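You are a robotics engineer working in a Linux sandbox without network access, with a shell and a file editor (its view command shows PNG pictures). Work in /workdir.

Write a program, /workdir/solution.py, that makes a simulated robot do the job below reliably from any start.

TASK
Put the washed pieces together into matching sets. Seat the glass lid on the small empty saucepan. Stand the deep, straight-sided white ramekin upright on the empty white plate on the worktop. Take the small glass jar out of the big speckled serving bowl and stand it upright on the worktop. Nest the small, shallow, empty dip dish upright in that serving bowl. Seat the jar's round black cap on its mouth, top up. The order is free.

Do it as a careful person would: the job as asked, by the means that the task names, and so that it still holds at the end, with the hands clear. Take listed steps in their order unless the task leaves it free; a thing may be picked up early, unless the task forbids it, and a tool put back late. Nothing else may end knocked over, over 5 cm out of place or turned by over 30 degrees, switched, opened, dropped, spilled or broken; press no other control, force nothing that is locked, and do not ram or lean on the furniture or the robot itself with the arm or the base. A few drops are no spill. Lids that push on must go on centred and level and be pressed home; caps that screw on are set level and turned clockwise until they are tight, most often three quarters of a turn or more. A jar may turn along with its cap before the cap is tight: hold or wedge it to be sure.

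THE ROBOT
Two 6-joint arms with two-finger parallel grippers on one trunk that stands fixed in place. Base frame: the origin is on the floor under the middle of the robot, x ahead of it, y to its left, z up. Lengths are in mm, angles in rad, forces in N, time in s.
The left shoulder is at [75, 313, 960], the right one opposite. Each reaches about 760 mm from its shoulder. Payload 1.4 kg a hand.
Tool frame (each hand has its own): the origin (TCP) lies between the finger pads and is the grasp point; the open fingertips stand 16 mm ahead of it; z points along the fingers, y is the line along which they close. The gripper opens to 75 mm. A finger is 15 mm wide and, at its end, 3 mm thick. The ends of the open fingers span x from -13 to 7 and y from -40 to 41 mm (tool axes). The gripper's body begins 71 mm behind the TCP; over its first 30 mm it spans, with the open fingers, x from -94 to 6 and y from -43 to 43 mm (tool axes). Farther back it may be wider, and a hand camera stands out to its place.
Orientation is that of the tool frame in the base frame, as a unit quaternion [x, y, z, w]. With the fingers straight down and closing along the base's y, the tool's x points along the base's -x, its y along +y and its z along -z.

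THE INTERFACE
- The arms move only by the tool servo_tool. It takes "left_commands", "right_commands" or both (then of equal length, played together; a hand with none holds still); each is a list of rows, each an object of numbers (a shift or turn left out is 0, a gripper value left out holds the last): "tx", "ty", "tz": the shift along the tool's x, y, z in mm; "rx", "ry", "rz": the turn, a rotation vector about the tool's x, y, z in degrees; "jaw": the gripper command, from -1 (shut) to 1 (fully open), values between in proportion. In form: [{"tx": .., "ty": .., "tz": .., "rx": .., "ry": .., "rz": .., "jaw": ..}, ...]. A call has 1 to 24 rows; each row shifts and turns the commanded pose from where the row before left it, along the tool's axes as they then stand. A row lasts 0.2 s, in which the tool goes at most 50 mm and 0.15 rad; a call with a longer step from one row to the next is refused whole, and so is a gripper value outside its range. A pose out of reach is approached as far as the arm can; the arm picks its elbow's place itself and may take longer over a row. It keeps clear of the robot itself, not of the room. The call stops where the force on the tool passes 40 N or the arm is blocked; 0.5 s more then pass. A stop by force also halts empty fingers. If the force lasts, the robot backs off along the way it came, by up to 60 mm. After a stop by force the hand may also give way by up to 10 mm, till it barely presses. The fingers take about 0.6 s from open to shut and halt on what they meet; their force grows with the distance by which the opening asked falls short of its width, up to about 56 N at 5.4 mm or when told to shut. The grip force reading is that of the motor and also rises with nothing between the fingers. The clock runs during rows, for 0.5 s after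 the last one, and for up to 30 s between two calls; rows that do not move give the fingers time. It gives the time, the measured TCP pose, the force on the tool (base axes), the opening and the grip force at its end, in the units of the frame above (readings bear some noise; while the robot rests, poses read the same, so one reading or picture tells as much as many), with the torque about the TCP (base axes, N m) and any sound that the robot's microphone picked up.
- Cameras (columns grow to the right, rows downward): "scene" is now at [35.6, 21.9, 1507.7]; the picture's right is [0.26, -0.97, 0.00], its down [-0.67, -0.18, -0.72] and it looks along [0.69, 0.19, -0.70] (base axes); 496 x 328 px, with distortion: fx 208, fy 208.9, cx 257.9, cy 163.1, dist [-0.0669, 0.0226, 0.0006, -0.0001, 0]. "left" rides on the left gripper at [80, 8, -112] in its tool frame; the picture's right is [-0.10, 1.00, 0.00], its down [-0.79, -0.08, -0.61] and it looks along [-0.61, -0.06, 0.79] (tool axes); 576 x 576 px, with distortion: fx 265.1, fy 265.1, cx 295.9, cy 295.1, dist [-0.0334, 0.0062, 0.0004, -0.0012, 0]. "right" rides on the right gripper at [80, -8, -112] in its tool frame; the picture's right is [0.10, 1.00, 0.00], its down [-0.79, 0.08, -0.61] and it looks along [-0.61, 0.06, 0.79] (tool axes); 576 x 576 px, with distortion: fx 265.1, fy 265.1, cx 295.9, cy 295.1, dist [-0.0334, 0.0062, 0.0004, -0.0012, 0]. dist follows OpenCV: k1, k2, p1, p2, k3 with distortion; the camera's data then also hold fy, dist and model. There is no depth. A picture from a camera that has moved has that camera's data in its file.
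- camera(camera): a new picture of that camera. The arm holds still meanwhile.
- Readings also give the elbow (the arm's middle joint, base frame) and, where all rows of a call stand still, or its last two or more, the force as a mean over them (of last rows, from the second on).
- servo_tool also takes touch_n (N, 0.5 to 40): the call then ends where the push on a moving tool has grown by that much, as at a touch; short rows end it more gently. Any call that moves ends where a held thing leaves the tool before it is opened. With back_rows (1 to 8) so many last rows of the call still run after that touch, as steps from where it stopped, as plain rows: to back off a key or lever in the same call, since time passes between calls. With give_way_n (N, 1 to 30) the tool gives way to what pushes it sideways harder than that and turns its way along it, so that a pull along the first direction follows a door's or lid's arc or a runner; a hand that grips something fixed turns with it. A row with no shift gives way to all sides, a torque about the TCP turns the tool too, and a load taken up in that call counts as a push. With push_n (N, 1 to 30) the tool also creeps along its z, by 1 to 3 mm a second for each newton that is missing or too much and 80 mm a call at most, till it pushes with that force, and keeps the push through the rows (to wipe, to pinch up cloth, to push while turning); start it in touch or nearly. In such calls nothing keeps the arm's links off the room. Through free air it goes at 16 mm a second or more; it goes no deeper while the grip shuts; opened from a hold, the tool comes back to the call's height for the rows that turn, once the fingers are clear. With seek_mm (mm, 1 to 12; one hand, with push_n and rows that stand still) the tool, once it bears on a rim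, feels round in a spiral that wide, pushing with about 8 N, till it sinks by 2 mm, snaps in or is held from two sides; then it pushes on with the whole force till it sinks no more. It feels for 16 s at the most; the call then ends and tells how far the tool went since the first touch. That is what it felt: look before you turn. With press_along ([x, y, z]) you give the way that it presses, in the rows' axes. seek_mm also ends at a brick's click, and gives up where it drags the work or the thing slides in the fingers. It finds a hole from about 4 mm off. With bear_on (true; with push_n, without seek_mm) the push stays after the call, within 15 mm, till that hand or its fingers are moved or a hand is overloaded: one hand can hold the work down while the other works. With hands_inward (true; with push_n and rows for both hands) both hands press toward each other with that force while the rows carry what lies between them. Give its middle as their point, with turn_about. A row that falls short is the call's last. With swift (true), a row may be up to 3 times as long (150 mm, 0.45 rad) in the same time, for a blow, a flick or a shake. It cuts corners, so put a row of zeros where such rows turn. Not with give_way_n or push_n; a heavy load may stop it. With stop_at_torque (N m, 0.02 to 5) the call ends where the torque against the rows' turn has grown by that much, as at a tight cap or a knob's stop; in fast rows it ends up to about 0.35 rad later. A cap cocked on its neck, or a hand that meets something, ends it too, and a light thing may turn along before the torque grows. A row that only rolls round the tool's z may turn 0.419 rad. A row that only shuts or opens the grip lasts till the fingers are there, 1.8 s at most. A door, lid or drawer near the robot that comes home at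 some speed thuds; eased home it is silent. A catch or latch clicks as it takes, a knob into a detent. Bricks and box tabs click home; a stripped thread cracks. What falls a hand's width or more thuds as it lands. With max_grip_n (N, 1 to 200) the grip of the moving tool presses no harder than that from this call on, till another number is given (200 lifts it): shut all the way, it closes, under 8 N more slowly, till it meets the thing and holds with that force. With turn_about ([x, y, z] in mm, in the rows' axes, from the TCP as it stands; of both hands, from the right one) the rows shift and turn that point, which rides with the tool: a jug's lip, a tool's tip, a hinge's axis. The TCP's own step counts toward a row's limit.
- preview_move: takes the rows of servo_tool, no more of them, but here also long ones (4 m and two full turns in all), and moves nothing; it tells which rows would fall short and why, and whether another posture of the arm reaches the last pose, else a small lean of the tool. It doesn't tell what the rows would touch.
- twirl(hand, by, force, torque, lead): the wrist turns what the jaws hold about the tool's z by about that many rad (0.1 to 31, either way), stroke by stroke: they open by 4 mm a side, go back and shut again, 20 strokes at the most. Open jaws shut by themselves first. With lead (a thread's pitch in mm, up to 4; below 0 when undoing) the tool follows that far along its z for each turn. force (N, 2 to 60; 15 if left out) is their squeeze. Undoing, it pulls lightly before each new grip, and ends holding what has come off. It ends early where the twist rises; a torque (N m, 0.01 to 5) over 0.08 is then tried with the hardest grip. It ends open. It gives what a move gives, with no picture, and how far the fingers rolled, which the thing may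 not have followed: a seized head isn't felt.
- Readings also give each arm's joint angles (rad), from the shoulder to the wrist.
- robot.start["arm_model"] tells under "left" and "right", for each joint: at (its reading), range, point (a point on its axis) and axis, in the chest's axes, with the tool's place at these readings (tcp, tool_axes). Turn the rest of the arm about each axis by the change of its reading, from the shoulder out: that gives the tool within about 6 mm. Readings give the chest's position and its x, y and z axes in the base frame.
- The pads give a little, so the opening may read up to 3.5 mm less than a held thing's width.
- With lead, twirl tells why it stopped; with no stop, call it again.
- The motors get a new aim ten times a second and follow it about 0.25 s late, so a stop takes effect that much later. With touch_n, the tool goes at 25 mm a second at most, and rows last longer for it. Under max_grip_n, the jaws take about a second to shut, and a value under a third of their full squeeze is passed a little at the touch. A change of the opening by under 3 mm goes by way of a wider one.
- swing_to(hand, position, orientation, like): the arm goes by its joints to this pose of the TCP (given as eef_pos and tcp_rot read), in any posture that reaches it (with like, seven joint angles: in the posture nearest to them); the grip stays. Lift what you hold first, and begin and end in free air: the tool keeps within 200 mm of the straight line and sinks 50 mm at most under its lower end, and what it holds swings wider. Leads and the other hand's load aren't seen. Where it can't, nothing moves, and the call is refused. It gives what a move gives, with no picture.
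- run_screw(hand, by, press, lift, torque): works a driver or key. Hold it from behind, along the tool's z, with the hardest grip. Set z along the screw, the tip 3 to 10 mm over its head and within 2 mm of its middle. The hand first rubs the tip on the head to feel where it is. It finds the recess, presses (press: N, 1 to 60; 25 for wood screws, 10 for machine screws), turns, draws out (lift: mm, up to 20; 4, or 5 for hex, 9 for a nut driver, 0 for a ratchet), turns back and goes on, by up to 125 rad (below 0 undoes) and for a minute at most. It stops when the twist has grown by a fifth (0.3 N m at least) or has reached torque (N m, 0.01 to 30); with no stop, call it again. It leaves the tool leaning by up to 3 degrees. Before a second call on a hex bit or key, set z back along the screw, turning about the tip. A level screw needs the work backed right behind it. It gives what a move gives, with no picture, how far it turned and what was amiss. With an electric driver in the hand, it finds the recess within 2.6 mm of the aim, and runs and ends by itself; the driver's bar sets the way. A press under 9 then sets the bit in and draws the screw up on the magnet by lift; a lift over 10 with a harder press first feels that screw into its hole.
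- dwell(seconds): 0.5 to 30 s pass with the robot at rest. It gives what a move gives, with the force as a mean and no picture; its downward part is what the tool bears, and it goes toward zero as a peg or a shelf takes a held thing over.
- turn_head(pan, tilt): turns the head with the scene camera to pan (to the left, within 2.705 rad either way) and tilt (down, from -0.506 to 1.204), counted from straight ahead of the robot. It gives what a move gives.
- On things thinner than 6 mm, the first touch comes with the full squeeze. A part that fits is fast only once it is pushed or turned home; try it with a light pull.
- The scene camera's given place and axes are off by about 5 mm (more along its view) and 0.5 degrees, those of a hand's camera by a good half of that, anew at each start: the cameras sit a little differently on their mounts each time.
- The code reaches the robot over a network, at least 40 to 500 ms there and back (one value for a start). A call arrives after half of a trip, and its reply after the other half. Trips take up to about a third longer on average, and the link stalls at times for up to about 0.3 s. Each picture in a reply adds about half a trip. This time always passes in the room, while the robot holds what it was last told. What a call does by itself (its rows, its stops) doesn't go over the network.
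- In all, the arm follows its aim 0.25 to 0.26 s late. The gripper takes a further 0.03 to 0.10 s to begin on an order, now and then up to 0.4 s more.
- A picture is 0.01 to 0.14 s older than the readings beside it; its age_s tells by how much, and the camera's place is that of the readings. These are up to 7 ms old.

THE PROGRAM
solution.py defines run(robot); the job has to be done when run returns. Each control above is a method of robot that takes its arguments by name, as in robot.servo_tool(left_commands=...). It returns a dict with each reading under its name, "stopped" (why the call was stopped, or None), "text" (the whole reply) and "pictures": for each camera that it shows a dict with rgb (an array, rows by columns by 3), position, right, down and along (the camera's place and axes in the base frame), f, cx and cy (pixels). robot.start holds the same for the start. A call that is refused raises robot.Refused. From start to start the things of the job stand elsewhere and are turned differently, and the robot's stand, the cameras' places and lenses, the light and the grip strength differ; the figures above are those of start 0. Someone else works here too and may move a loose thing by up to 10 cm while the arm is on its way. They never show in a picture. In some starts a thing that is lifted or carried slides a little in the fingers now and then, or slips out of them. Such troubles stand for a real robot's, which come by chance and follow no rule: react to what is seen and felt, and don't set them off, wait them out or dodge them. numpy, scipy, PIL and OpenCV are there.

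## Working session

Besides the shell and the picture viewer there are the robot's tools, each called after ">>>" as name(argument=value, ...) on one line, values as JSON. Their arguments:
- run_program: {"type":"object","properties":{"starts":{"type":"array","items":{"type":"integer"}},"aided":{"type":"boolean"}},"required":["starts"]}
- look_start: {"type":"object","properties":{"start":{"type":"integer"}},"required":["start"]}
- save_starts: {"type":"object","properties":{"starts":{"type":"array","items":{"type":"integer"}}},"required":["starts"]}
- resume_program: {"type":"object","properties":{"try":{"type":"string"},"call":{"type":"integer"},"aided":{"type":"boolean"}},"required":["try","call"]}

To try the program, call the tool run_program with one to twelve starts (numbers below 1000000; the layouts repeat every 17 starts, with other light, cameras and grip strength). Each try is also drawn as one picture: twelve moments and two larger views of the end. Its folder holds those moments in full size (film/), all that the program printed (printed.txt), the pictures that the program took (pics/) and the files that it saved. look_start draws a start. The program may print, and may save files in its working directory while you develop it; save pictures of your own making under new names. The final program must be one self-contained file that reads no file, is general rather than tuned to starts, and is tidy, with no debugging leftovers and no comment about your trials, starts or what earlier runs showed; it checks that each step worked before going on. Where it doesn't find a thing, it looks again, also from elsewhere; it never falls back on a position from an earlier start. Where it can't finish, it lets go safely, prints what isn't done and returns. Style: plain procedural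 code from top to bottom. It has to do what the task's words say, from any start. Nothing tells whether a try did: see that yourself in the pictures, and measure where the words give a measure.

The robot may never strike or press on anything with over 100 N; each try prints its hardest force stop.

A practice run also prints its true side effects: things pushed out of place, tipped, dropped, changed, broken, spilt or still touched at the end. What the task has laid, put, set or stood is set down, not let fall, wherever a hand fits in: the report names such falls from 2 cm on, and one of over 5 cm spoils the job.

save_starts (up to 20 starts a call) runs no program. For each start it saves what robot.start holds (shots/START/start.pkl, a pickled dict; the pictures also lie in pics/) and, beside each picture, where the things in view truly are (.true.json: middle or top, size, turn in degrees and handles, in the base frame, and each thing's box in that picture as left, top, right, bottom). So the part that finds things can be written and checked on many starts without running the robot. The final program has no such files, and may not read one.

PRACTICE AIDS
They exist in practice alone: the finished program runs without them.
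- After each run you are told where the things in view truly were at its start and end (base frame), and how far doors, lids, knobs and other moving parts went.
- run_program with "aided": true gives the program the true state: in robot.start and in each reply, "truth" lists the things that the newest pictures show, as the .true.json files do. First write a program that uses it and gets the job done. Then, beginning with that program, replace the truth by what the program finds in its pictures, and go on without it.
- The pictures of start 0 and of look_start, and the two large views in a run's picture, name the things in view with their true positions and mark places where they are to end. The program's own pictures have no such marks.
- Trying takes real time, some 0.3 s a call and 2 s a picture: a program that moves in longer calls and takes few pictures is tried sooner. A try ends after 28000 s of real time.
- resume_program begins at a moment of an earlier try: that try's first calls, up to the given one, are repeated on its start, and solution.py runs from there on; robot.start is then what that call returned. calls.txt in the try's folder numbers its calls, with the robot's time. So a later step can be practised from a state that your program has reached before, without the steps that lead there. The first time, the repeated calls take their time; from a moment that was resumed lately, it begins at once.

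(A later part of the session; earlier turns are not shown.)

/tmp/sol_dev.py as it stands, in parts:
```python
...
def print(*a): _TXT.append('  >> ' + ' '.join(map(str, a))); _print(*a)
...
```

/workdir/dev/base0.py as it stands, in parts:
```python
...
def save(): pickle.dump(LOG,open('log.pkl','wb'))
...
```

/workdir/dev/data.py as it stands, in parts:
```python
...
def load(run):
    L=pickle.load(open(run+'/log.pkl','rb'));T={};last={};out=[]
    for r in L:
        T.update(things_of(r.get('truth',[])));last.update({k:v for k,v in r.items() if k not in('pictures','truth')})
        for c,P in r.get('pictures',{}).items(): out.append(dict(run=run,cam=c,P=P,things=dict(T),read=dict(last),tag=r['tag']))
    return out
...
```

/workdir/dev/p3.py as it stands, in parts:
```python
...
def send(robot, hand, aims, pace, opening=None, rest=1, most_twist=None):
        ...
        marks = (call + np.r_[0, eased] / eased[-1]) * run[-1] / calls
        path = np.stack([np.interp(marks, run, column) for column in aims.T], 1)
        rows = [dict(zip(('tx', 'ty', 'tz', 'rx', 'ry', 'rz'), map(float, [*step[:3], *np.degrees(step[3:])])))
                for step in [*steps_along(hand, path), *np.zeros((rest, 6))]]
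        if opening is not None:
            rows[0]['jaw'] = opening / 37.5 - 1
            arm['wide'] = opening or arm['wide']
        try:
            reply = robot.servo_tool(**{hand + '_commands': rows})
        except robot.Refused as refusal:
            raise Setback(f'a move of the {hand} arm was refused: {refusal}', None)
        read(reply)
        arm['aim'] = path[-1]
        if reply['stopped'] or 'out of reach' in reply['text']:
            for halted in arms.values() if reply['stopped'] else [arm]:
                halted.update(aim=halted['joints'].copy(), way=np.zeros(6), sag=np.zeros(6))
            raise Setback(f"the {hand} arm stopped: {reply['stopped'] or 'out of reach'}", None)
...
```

View /tmp/a.png

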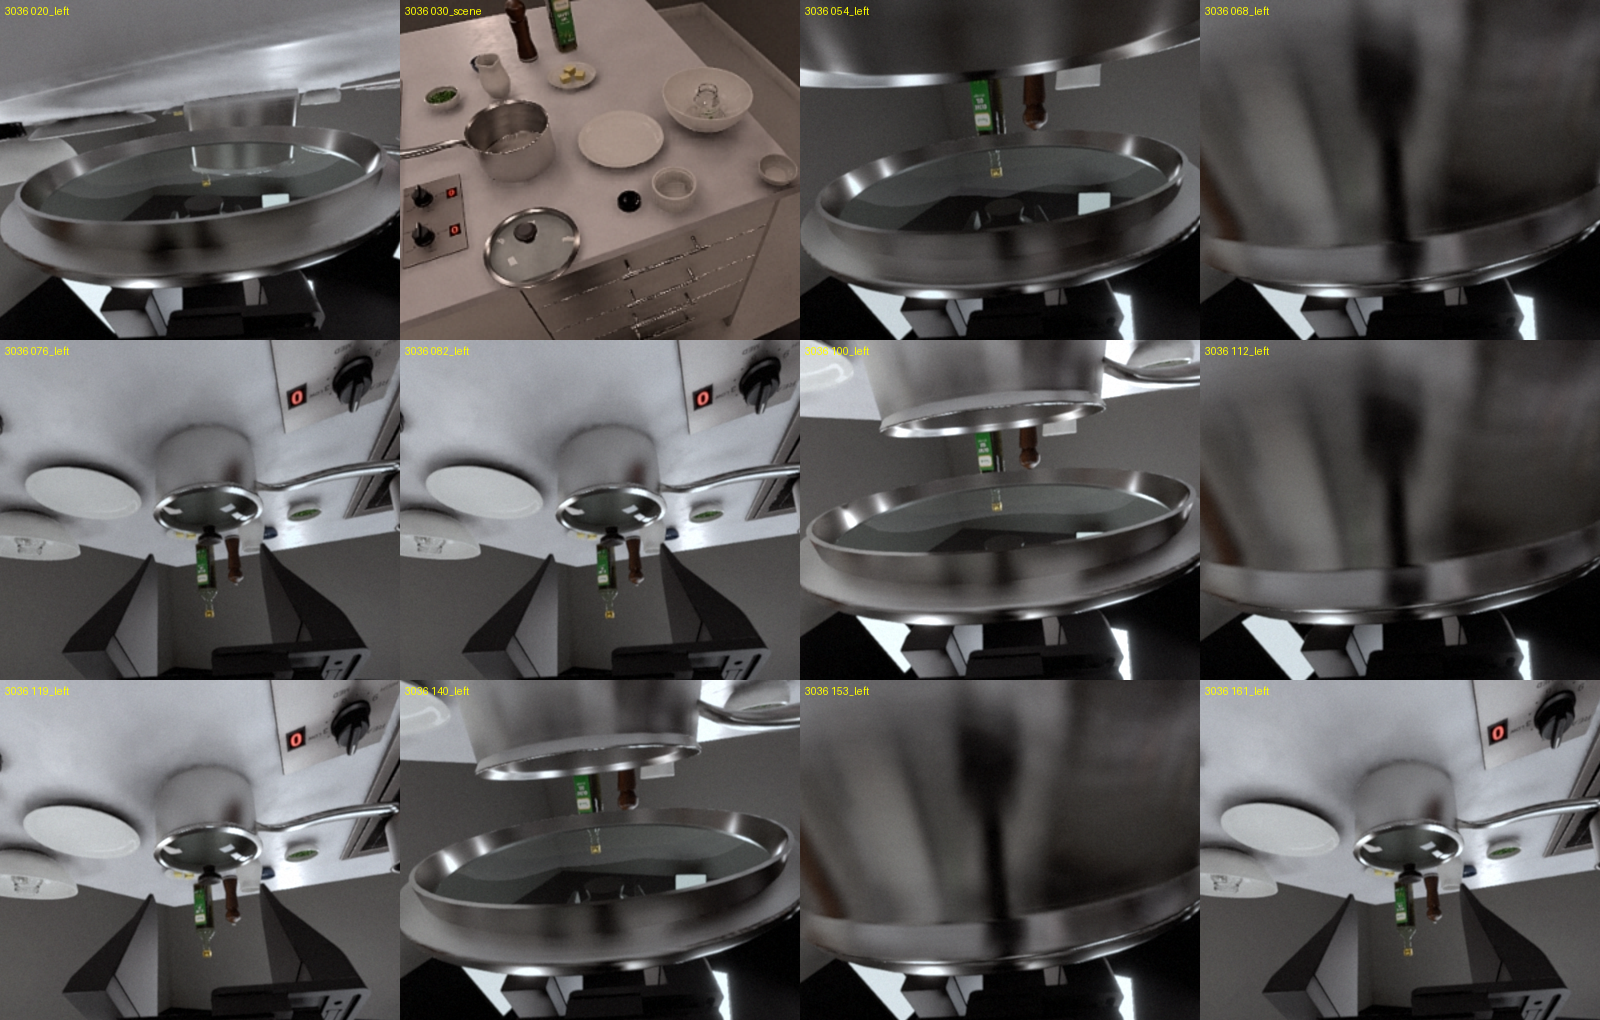

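View /tmp/b.png

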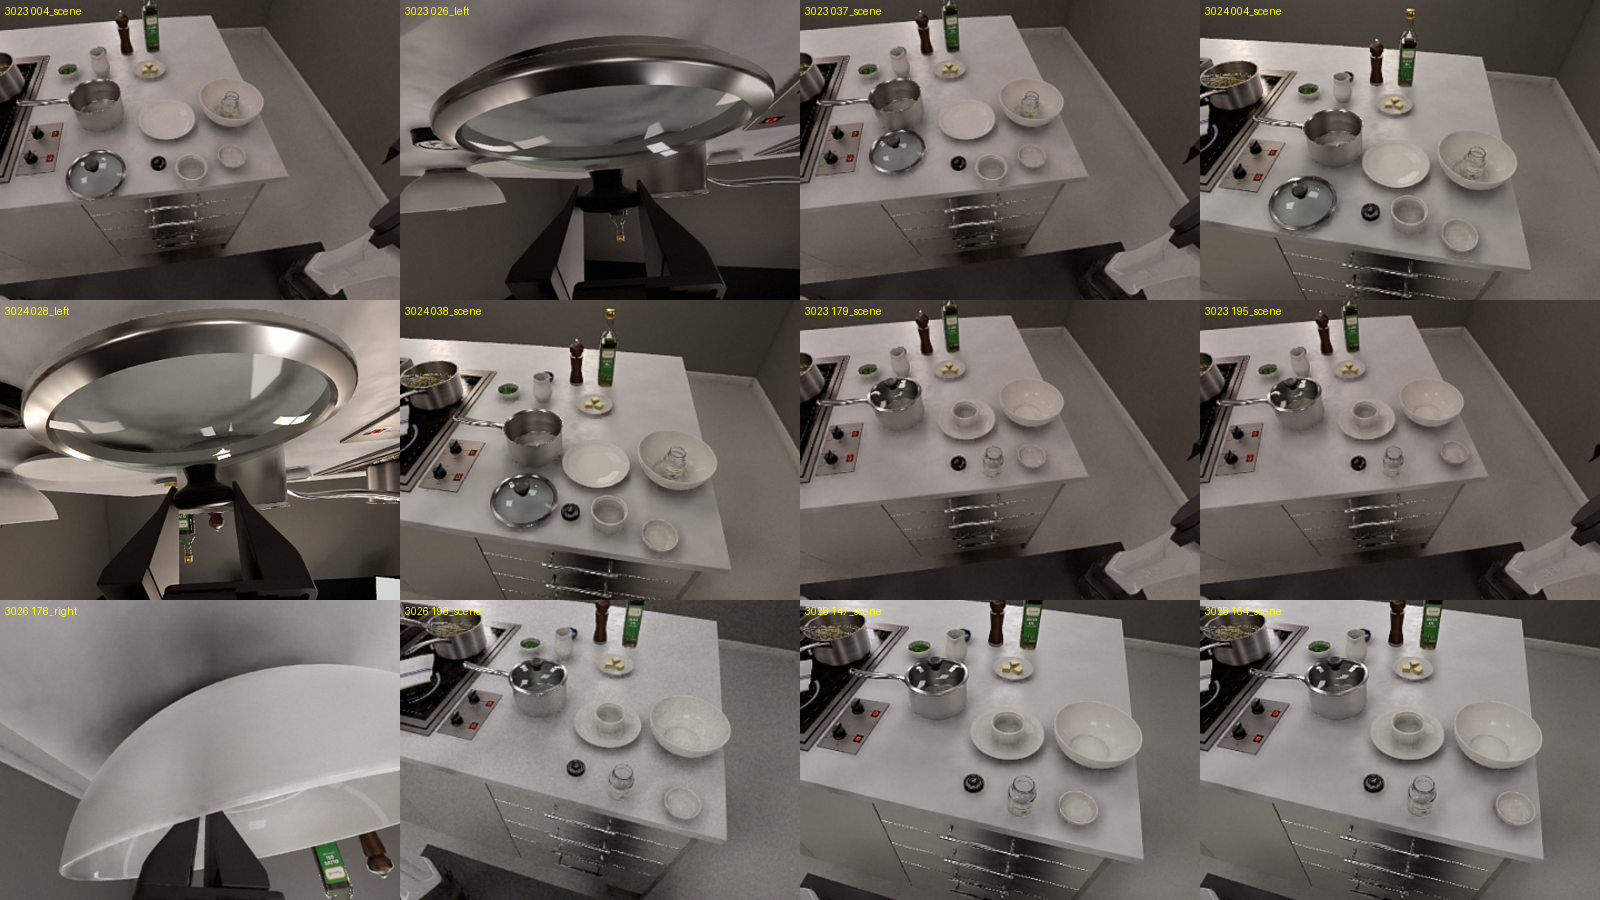

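```bash
cd /workdir/runs; python - <<'E'
import json,glob,os,numpy as np
ends={'033_start3021':(-75,-17),'033_start3022':(-76,-14),'033_start3023':(-76,-15),'033_start3024':(-72,25),'033_start3025':(-76,-24),'033_start3026':(-66,-17),'033_start3027':(-74,-17),'033_start3028':(-66,-17),'033_start3029':(-43,13),'033_start3030':(-76,-21),'033_start3031':(-69,-14),'033_start3036':(-44,14),'030_start3020':(-74,4),'030_start3009':(-63,-19),'029_start2021':None}
for r,e in ends.items():
    fs=sorted(glob.glob(r+'/pics/*.json')); fs=[f for f in fs if 'true' not in f]
    sc=[i for i,f in enumerate(fs) if 'scene' in f]
    seq=fs[sc[-3]+1:sc[-2]]
    out=[]
    for f in seq:
        j=json.load(open(f)); x,y,_=j['right']
        out.append((os.path.basename(f)[:5],round(np.degrees(np.arctan2(y,x))),round(j['position'][2])))
    # heading at the lift picture and at the last held picture
    h=[o[1] for o in out]
    turn=(h[-2]-h[3]+180)%360-180
    print(r,'headings',h,'carry turn',turn, '' if e is None else f'total cw turn {(-90+turn-e[1])%360}')
E
grep -o "yaw .*" 029_start2021/dev.txt | tr '\n' ';'; awk '$1>=250' 033_start3024/calls.txt | tr '\n' ';' | sed 's/servo_tool/sv/g; s/ s / /g'
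```

```text
033_start3021 headings [130, 131, 130, 130, 120, 120, 120, 120, 120] carry turn -10 total cw turn 277
033_start3022 headings [137, 137, 137, 137, 126, 126, 126, 126, 126, 126] carry turn -11 total cw turn 273
033_start3023 headings [134, 135, 135, 135, 126, 126, 126, 126, 126, 126] carry turn -9 total cw turn 276
033_start3024 headings [13, 12, 12, 12, 46, 47, 47, 46, 46] carry turn 34 total cw turn 279
033_start3025 headings [57, 56, 56, 56, 43, 43, 43, 43, 43, 43, 42] carry turn -13 total cw turn 281
033_start3026 headings [63, 64, 64, 63, 47, 47, 47, 47, 47, 47] carry turn -16 total cw turn 271
033_start3027 headings [135, 136, 136, 136, 125, 125, 125, 125, 125] carry turn -11 total cw turn 276
033_start3028 headings [63, 64, 64, 64, 47, 48, 48, 48, 48] carry turn -16 total cw turn 271
033_start3029 headings [119, 121, 120, 120, 136, 136, 136, 136, 136] carry turn 16 total cw turn 273
033_start3030 headings [135, 135, 135, 135, 124, 124, 124, 124, 124] carry turn -11 total cw turn 280
033_start3031 headings [140, 141, 140, 140, 129, 129, 129, 129, 129] carry turn -11 total cw turn 273
033_start3036 headings [112, 113, 112, 112, 126, 126, 127, 127, 127] carry turn 15 total cw turn 271
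030_start3020 headings [117, 116, 117, 116, 123, 123, 123, 123, 123] carry turn 7 total cw turn 273
030_start3009 headings [62, 63, 63, 63, 46, 46, 46, 46, 46] carry turn -17 total cw turn 272
029_start2021 headings [58, 28, 28, 27, 45, 45, 45, 46, 45, 45, 46, 46, 46] carry turn 19 
yaw -72.0 -60.0 z986.0;yaw -72.0 -60.0 z986.0;yaw -72.0 -60.0 z986.0;yaw -72.0 -60.0 z986.0;yaw -72.0 -60.0 z986.0;yaw -147.0 -60.0 z985.0;yaw 137.0 -60.0 z984.0;yaw 62.0 -59.0 z984.0;yaw 20.0 -60.0 z983.0;yaw 17.0 -62.0 z983.0;250 583.4 sv;251 585.2 sv;252 587.1 sv;253 588.9 sv;254 590.7 sv;255 592.6 sv;256 594.5 sv;257 596.3 sv;258 598.2 sv;259 600.0 sv;260 601.9 sv;261 603.9 sv;262 605.6 sv;263 607.2 dwell;264 607.5 camera;265 613.8 sv;266 615.6 sv;267 617.6 sv;268 619.5 sv;269 621.4 sv;270 623.2 sv;271 625.0 sv;272 626.9 sv;273 628.7 sv;274 630.5 sv;275 632.4 sv;276 634.3 sv;277 636.1 sv;278 638.0 sv;279 640.0 sv;280 641.7 sv;281 643.3 dwell;282 643.6 camera;283 649.7 sv;284 651.8 sv;285 653.6 sv;286 655.5 sv;287 657.3 sv;288 659.1 sv;289 661.0 sv;290 662.8 sv;291 664.7 sv;292 666.5 sv;293 668.4 sv;294 670.2 sv;295 672.2 sv;296 674.1 sv;297 675.7 dwell;298 676.2 camera;299 682.2 sv;300 684.2 sv;301 686.1 sv;302 687.9 sv;303 689.8 sv;304 691.6 sv;305 693.4 sv;306 695.3 sv;307 697.3 sv;308 699.3 sv;309 702.6 sv;310 704.2 dwell;311 704.5 camera;312 710.4 sv;313 712.5 sv;314 714.3 sv;315 716.1 sv;316 718.2 sv;317 720.2 sv;318 723.3 sv;319 728.5 sv;320 730.4 sv;321 732.4 sv;322 736.7 sv;323 738.3 sv;324 742.6 sv;325 744.2 dwell;326 744.5 camera;327 750.9 sv;328 751.3 camera;
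```

>>> run_program(starts=[3032,3033,3034,3035,3037])

```text
start 3032: the program ran to its end; ended at 622 s after 303 calls; force stops 0; side effects: none; picture: runs/034_start3032/film.png
truly, at the start (base frame, mm): small saucepan lid middle [441.0, 286.0, 929.0], turned -85.0 degrees; small saucepan middle [714.0, 361.0, 949.0], turned 76.0 degrees; ramekin middle [429.0, -35.0, 923.0], turned 155.0 degrees; side plate middle [630.0, 45.0, 910.0], turned -90.0 degrees; green pesto jar middle [630.0, -175.0, 950.0], turned -90.0 degrees; right worktop top [770.0, 65.0, 900.0], turned -90.0 degrees; dip dish middle [398.0, -254.0, 915.0], turned 16.0 degrees; serving bowl middle [630.0, -175.0, 942.0], turned -90.0 degrees; lid middle [450.0, 90.0, 906.0], turned -90.0 degrees; inset hob front knob middle [515.0, 488.0, 920.0], turned to 0.0 degrees (shut 0.0, open 240.0); hob isolator switch middle [600.0, -331.0, 720.0], turned to 90.0 degrees (shut 0.0, open 90.0); inset hob rear knob middle [620.0, 488.0, 920.0], turned to 0.0 degrees (shut 0.0, open 240.0); right pan cupboard door middle [394.0, 588.0, 510.0], turned to 0.0 degrees (shut 0.0, open 108.0)
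truly, at the end (base frame, mm): small saucepan lid middle [693.0, 279.0, 1016.0], turned -85.0 degrees; small saucepan middle [714.0, 361.0, 949.0], turned 76.0 degrees; ramekin middle [633.0, 44.0, 929.0], turned 176.0 degrees; side plate middle [630.0, 45.0, 910.0], turned -90.0 degrees; green pesto jar middle [414.0, -52.0, 943.0], turned -75.0 degrees; right worktop top [770.0, 65.0, 900.0], turned -90.0 degrees; dip dish middle [629.0, -177.0, 922.0], turned 56.0 degrees; serving bowl middle [630.0, -175.0, 942.0], turned -90.0 degrees; lid middle [414.0, -52.0, 983.0], turned -23.0 degrees; inset hob front knob middle [515.0, 488.0, 920.0], turned to 0.0 degrees (shut 0.0, open 240.0); inset hob rear knob middle [620.0, 488.0, 920.0], turned to 0.0 degrees (shut 0.0, open 240.0)
truly, parts that move: inset hob front knob turns from 0 (shut) to 240 (open) degrees: 0 at the start, 0 to 0 on the way, 0 at the end; hob isolator switch turns from 0 (shut) to 90 (open) degrees: 90 at the start, 90 to 90 on the way, 90 at the end; inset hob rear knob turns from 0 (shut) to 240 (open) degrees: 0 at the start, 0 to 0 on the way, 0 at the end; right pan cupboard door turns from 0 (shut) to 108 (open) degrees: 0 at the start, 0 to 0 on the way, 0 at the end; top utensil chest drawer slides from 0 (shut) to 475 (open) mm: 0 at the start, 0 to 0 on the way, 0 at the end; second utensil chest drawer slides from 0 (shut) to 475 (open) mm: 0 at the start, 0 to 0 on the way, 0 at the end
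All pieces are in place and the cap is tight.

start 3033: the program ran to its end; ended at 656 s after 307 calls; force stops 0; side effects: none; picture: runs/034_start3033/film.png
truly, at the start (base frame, mm): small saucepan lid middle [452.0, 242.0, 929.0], turned 5.0 degrees; small saucepan middle [675.0, 275.0, 949.0], turned 90.0 degrees; ramekin middle [463.0, -64.0, 923.0], turned -82.0 degrees; side plate middle [630.0, -5.0, 910.0], turned -90.0 degrees; green pesto jar middle [630.0, -225.0, 950.0], turned -90.0 degrees; right worktop top [770.0, 15.0, 900.0], turned -90.0 degrees; dip dish middle [418.0, -219.0, 915.0], turned -38.0 degrees; serving bowl middle [630.0, -225.0, 942.0], turned -90.0 degrees; lid middle [450.0, 40.0, 906.0], turned -90.0 degrees; inset hob front knob middle [515.0, 438.0, 920.0], turned to 0.0 degrees (shut 0.0, open 240.0); inset hob rear knob middle [620.0, 438.0, 920.0], turned to 0.0 degrees (shut 0.0, open 240.0); top utensil chest drawer middle [592.0, 0.0, 779.0], slid to 0.0 (shut 0.0, open 475.0)
truly, at the end (base frame, mm): small saucepan lid middle [674.0, 191.0, 1015.0], turned 4.0 degrees; small saucepan middle [675.0, 275.0, 949.0], turned 90.0 degrees; ramekin middle [633.0, -5.0, 929.0], turned -67.0 degrees; side plate middle [630.0, -5.0, 910.0], turned -90.0 degrees; green pesto jar middle [419.0, -80.0, 943.0], turned -75.0 degrees; right worktop top [770.0, 15.0, 900.0], turned -90.0 degrees; dip dish middle [635.0, -216.0, 922.0], turned -74.0 degrees; serving bowl middle [630.0, -225.0, 942.0], turned -90.0 degrees; lid middle [419.0, -80.0, 983.0], turned -20.0 degrees; inset hob front knob middle [515.0, 438.0, 920.0], turned to 0.0 degrees (shut 0.0, open 240.0); inset hob rear knob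 middle [620.0, 438.0, 920.0], turned to 0.0 degrees (shut 0.0, open 240.0)
truly, parts that move: inset hob front knob turns from 0 (shut) to 240 (open) degrees: 0 at the start, 0 to 0 on the way, 0 at the end; inset hob rear knob turns from 0 (shut) to 240 (open) degrees: 0 at the start, 0 to 0 on the way, 0 at the end; top utensil chest drawer slides from 0 (shut) to 475 (open) mm: 0 at the start, 0 to 0 on the way, 0 at the end; second utensil chest drawer slides from 0 (shut) to 475 (open) mm: 0 at the start, 0 to 0 on the way, 0 at the end
All pieces are in place and the cap is tight.

start 3034: the program ran to its end; ended at 677 s after 321 calls; force stops 0; side effects: none; picture: runs/034_start3034/film.png
truly, at the start (base frame, mm): small saucepan lid middle [462.0, 215.0, 929.0], turned 177.0 degrees; small saucepan middle [696.0, 254.0, 949.0], turned 82.0 degrees; ramekin middle [422.0, -121.0, 923.0], turned 65.0 degrees; side plate middle [661.0, -51.0, 910.0], turned -3.0 degrees; green pesto jar middle [630.0, -275.0, 950.0], turned -90.0 degrees; right worktop top [770.0, -35.0, 900.0], turned -90.0 degrees; dip dish middle [460.0, -290.0, 915.0], turned 177.0 degrees; serving bowl middle [630.0, -275.0, 942.0], turned -90.0 degrees; lid middle [450.0, -10.0, 906.0], turned -90.0 degrees; inset hob front knob middle [515.0, 388.0, 920.0], turned to 0.0 degrees (shut 0.0, open 240.0); inset hob rear knob middle [620.0, 388.0, 920.0], turned to 0.0 degrees (shut 0.0, open 240.0); top utensil chest drawer middle [592.0, -50.0, 779.0], slid to 0.0 (shut 0.0, open 475.0); right pan cupboard door middle [394.0, 488.0, 510.0], turned to 0.0 degrees (shut 0.0, open 108.0)
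truly, at the end (base frame, mm): small saucepan lid middle [684.0, 172.0, 1015.0], turned 176.0 degrees; small saucepan middle [696.0, 254.0, 949.0], turned 82.0 degrees; ramekin middle [653.0, -47.0, 929.0], turned 88.0 degrees; side plate middle [661.0, -51.0, 910.0], turned -3.0 degrees; green pesto jar middle [422.0, -140.0, 943.0], turned -76.0 degrees; right worktop top [770.0, -35.0, 900.0], turned -90.0 degrees; dip dish middle [625.0, -269.0, 922.0], turned 157.0 degrees; serving bowl middle [630.0, -275.0, 942.0], turned -90.0 degrees; lid middle [422.0, -140.0, 983.0], turned -15.0 degrees; inset hob front knob middle [515.0, 388.0, 920.0], turned to 0.0 degrees (shut 0.0, open 240.0); striped tea towel middle [592.0, 749.0, 915.0], its own corners [[794.0, 710.0, 913.0], [824.0, 685.0, 913.0], [518.0, 660.0, 913.0], [472.0, 646.0, 915.0]], 38% lying open; inset hob rear knob middle [620.0, 388.0, 920.0], turned to 0.0 degrees (shut 0.0, open 240.0)
truly, parts that move: inset hob front knob turns from 0 (shut) to 240 (open) degrees: 0 at the start, 0 to 0 on the way, 0 at the end; inset hob rear knob turns from 0 (shut) to 240 (open) degrees: 0 at the start, 0 to 0 on the way, 0 at the end; top utensil chest drawer slides from 0 (shut) to 475 (open) mm: 0 at the start, 0 to 0 on the way, 0 at the end; right pan cupboard door turns from 0 (shut) to 108 (open) degrees: 0 at the start, 0 to 0 on the way, 0 at the end; second utensil chest drawer slides from 0 (shut) to 475 (open) mm: 0 at the start, 0 to 0 on the way, 0 at the end; hob isolator switch turns from 0 (shut) to 90 (open) degrees: 90 at the start, 90 to 90 on the way, 90 at the end
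All pieces are in place and the cap is tight.

start 3035: the program ran to its end; ended at 718 s after 324 calls; force stops 0; side effects: none; picture: runs/034_start3035/film.png
truly, at the start (base frame, mm): small saucepan lid middle [420.0, 200.0, 929.0], turned -90.0 degrees; small saucepan middle [625.0, 275.0, 949.0], turned 90.0 degrees; ramekin middle [415.0, -53.0, 923.0], turned 5.0 degrees; side plate middle [580.0, -5.0, 910.0], turned -90.0 degrees; green pesto jar middle [580.0, -225.0, 950.0], turned -90.0 degrees; right worktop top [720.0, 15.0, 900.0], turned -90.0 degrees; dip dish middle [370.0, -217.0, 915.0], turned 12.0 degrees; serving bowl middle [580.0, -225.0, 942.0], turned -90.0 degrees; lid middle [400.0, 40.0, 906.0], turned -90.0 degrees; hob isolator switch middle [550.0, -381.0, 720.0], turned to 90.0 degrees (shut 0.0, open 90.0); inset hob front knob middle [465.0, 438.0, 920.0], turned to 0.0 degrees (shut 0.0, open 240.0); inset hob rear knob middle [570.0, 438.0, 920.0], turned to 0.0 degrees (shut 0.0, open 240.0)
truly, at the end (base frame, mm): small saucepan lid middle [624.0, 191.0, 1016.0], turned -86.0 degrees; small saucepan middle [625.0, 275.0, 949.0], turned 90.0 degrees; ramekin middle [580.0, -6.0, 929.0], turned -1.0 degrees; side plate middle [580.0, -5.0, 910.0], turned -90.0 degrees; green pesto jar middle [365.0, -77.0, 943.0], turned -65.0 degrees; right worktop top [720.0, 15.0, 900.0], turned -90.0 degrees; dip dish middle [581.0, -216.0, 922.0], turned 5.0 degrees; serving bowl middle [580.0, -225.0, 942.0], turned -90.0 degrees; lid middle [365.0, -77.0, 983.0], turned -17.0 degrees; inset hob front knob middle [465.0, 438.0, 920.0], turned to 0.0 degrees (shut 0.0, open 240.0); inset hob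 rear knob middle [570.0, 438.0, 920.0], turned to 0.0 degrees (shut 0.0, open 240.0); striped tea towel middle [542.0, 799.0, 915.0], its own corners [[744.0, 760.0, 913.0], [774.0, 735.0, 913.0], [468.0, 710.0, 913.0], [422.0, 696.0, 915.0]], 38% lying open
truly, parts that move: hob isolator switch turns from 0 (shut) to 90 (open) degrees: 90 at the start, 90 to 90 on the way, 90 at the end; inset hob front knob turns from 0 (shut) to 240 (open) degrees: 0 at the start, 0 to 0 on the way, 0 at the end; inset hob rear knob turns from 0 (shut) to 240 (open) degrees: 0 at the start, 0 to 0 on the way, 0 at the end; top utensil chest drawer slides from 0 (shut) to 475 (open) mm: 0 at the start, 0 to 0 on the way, 0 at the end; second utensil chest drawer slides from 0 (shut) to 475 (open) mm: 0 at the start, 0 to 0 on the way, 0 at the end
All pieces are in place and the cap is tight.

start 3037: the program ran to its end; ended at 635 s after 311 calls; force stops 0; side effects: none; picture: runs/034_start3037/film.png
truly, at the start (base frame, mm): small saucepan lid middle [443.0, 160.0, 929.0], turned 96.0 degrees; small saucepan middle [675.0, 225.0, 949.0], turned 90.0 degrees; ramekin middle [411.0, -100.0, 923.0], turned -87.0 degrees; side plate middle [630.0, -55.0, 910.0], turned -90.0 degrees; green pesto jar middle [630.0, -275.0, 950.0], turned -90.0 degrees; right worktop top [770.0, -35.0, 900.0], turned -90.0 degrees; dip dish middle [390.0, -261.0, 915.0], turned 6.0 degrees; serving bowl middle [630.0, -275.0, 942.0], turned -90.0 degrees; lid middle [450.0, -10.0, 906.0], turned -90.0 degrees; inset hob front knob middle [515.0, 388.0, 920.0], turned to 0.0 degrees (shut 0.0, open 240.0); inset hob rear knob middle [620.0, 388.0, 920.0],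 turned to 0.0 degrees (shut 0.0, open 240.0); hob isolator switch middle [600.0, -431.0, 720.0], turned to 90.0 degrees (shut 0.0, open 90.0); right pan cupboard door middle [394.0, 488.0, 510.0], turned to 0.0 degrees (shut 0.0, open 108.0)
truly, at the end (base frame, mm): small saucepan lid middle [674.0, 141.0, 1016.0], turned 102.0 degrees; small saucepan middle [675.0, 225.0, 949.0], turned 90.0 degrees; ramekin middle [632.0, -56.0, 929.0], turned -88.0 degrees; side plate middle [630.0, -55.0, 910.0], turned -90.0 degrees; green pesto jar middle [408.0, -135.0, 943.0], turned -75.0 degrees; right worktop top [770.0, -35.0, 900.0], turned -90.0 degrees; dip dish middle [634.0, -265.0, 922.0], turned -24.0 degrees; serving bowl middle [630.0, -275.0, 942.0], turned -90.0 degrees; lid middle [408.0, -135.0, 983.0], turned -19.0 degrees; inset hob front knob middle [515.0, 388.0, 920.0], turned to 0.0 degrees (shut 0.0, open 240.0); striped tea towel middle [592.0, 749.0, 915.0], its own corners [[794.0, 710.0, 913.0], [824.0, 685.0, 913.0], [518.0, 660.0, 913.0], [472.0, 646.0, 915.0]], 38% lying open; inset hob rear knob middle [620.0, 388.0, 920.0], turned to 0.0 degrees (shut 0.0, open 240.0)
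truly, parts that move: inset hob front knob turns from 0 (shut) to 240 (open) degrees: 0 at the start, 0 to 0 on the way, 0 at the end; inset hob rear knob turns from 0 (shut) to 240 (open) degrees: 0 at the start, 0 to 0 on the way, 0 at the end; hob isolator switch turns from 0 (shut) to 90 (open) degrees: 90 at the start, 90 to 90 on the way, 90 at the end; right pan cupboard door turns from 0 (shut) to 108 (open) degrees: 0 at the start, 0 to 0 on the way, 0 at the end; top utensil chest drawer slides from 0 (shut) to 475 (open) mm: 0 at the start, 0 to 0 on the way, 0 at the end; second utensil chest drawer slides from 0 (shut) to 475 (open) mm: 0 at the start, 0 to 0 on the way, 0 at the end
All pieces are in place and the cap is tight.
```

```bash
cd /workdir; cmp solution.py runs/034_start3037/solution.py && echo "solution.py is the version that ran"; grep -nE "open\(|truth|pickle|_LOG|start ?[0-9]{2,}" solution.py; grep -nE "^(import|from)" solution.py; cd runs; python - <<'E'
import json,glob,numpy as np
from PIL import Image, ImageDraw
for r,e in {'3032':-23,'3033':-20,'3034':-15,'3035':-17,'3037':-19}.items():
    fs=[f for f in sorted(glob.glob(f'034_start{r}/pics/*.json')) if 'true' not in f]
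    sc=[i for i,f in enumerate(fs) if 'scene' in f]
    h=[np.degrees(np.arctan2(*json.load(open(f))['right'][1::-1])) for f in fs[sc[-3]+1:sc[-2]]]
    print(r,'cap turned',round((-90+(h[-2]-h[3]+180)%360-180-e)%360))
runs=sorted(glob.glob('033_start*')+glob.glob('034_start*'))
W=Image.new('RGB',(1600,1040))
for i,r in enumerate(runs):
    im=Image.open(sorted(glob.glob(r+'/pics/*scene.png'))[-1]).convert('RGB').crop((140,20,460,280))
    ImageDraw.Draw(im).text((5,5),r[-4:],fill=(255,255,0)); W.paste(im,(320*(i%5),260*(i//5)))
W.save('/tmp/a.png')
E
```

```text
solution.py is the version that ran
7:import cv2
8:import numpy as np
9:from numpy.linalg import inv, norm
3032 cap turned 277
3033 cap turned 280
3034 cap turned 272
3035 cap turned 272
3037 cap turned 278
```

View /tmp/a.png

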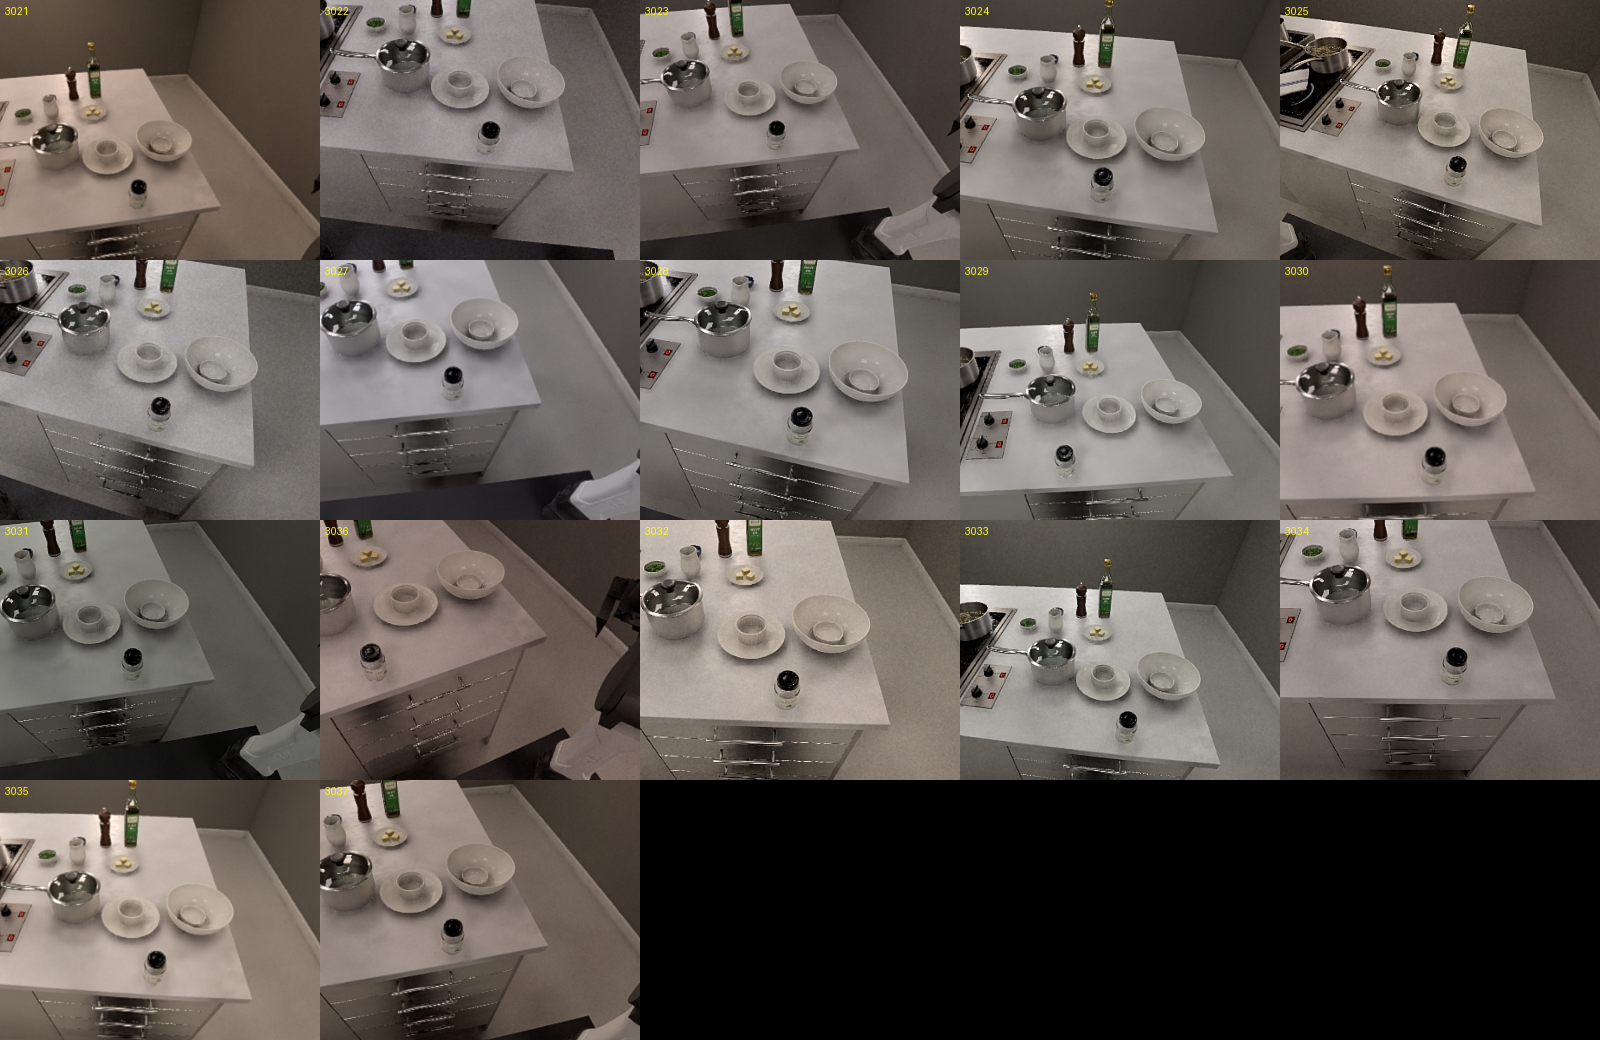

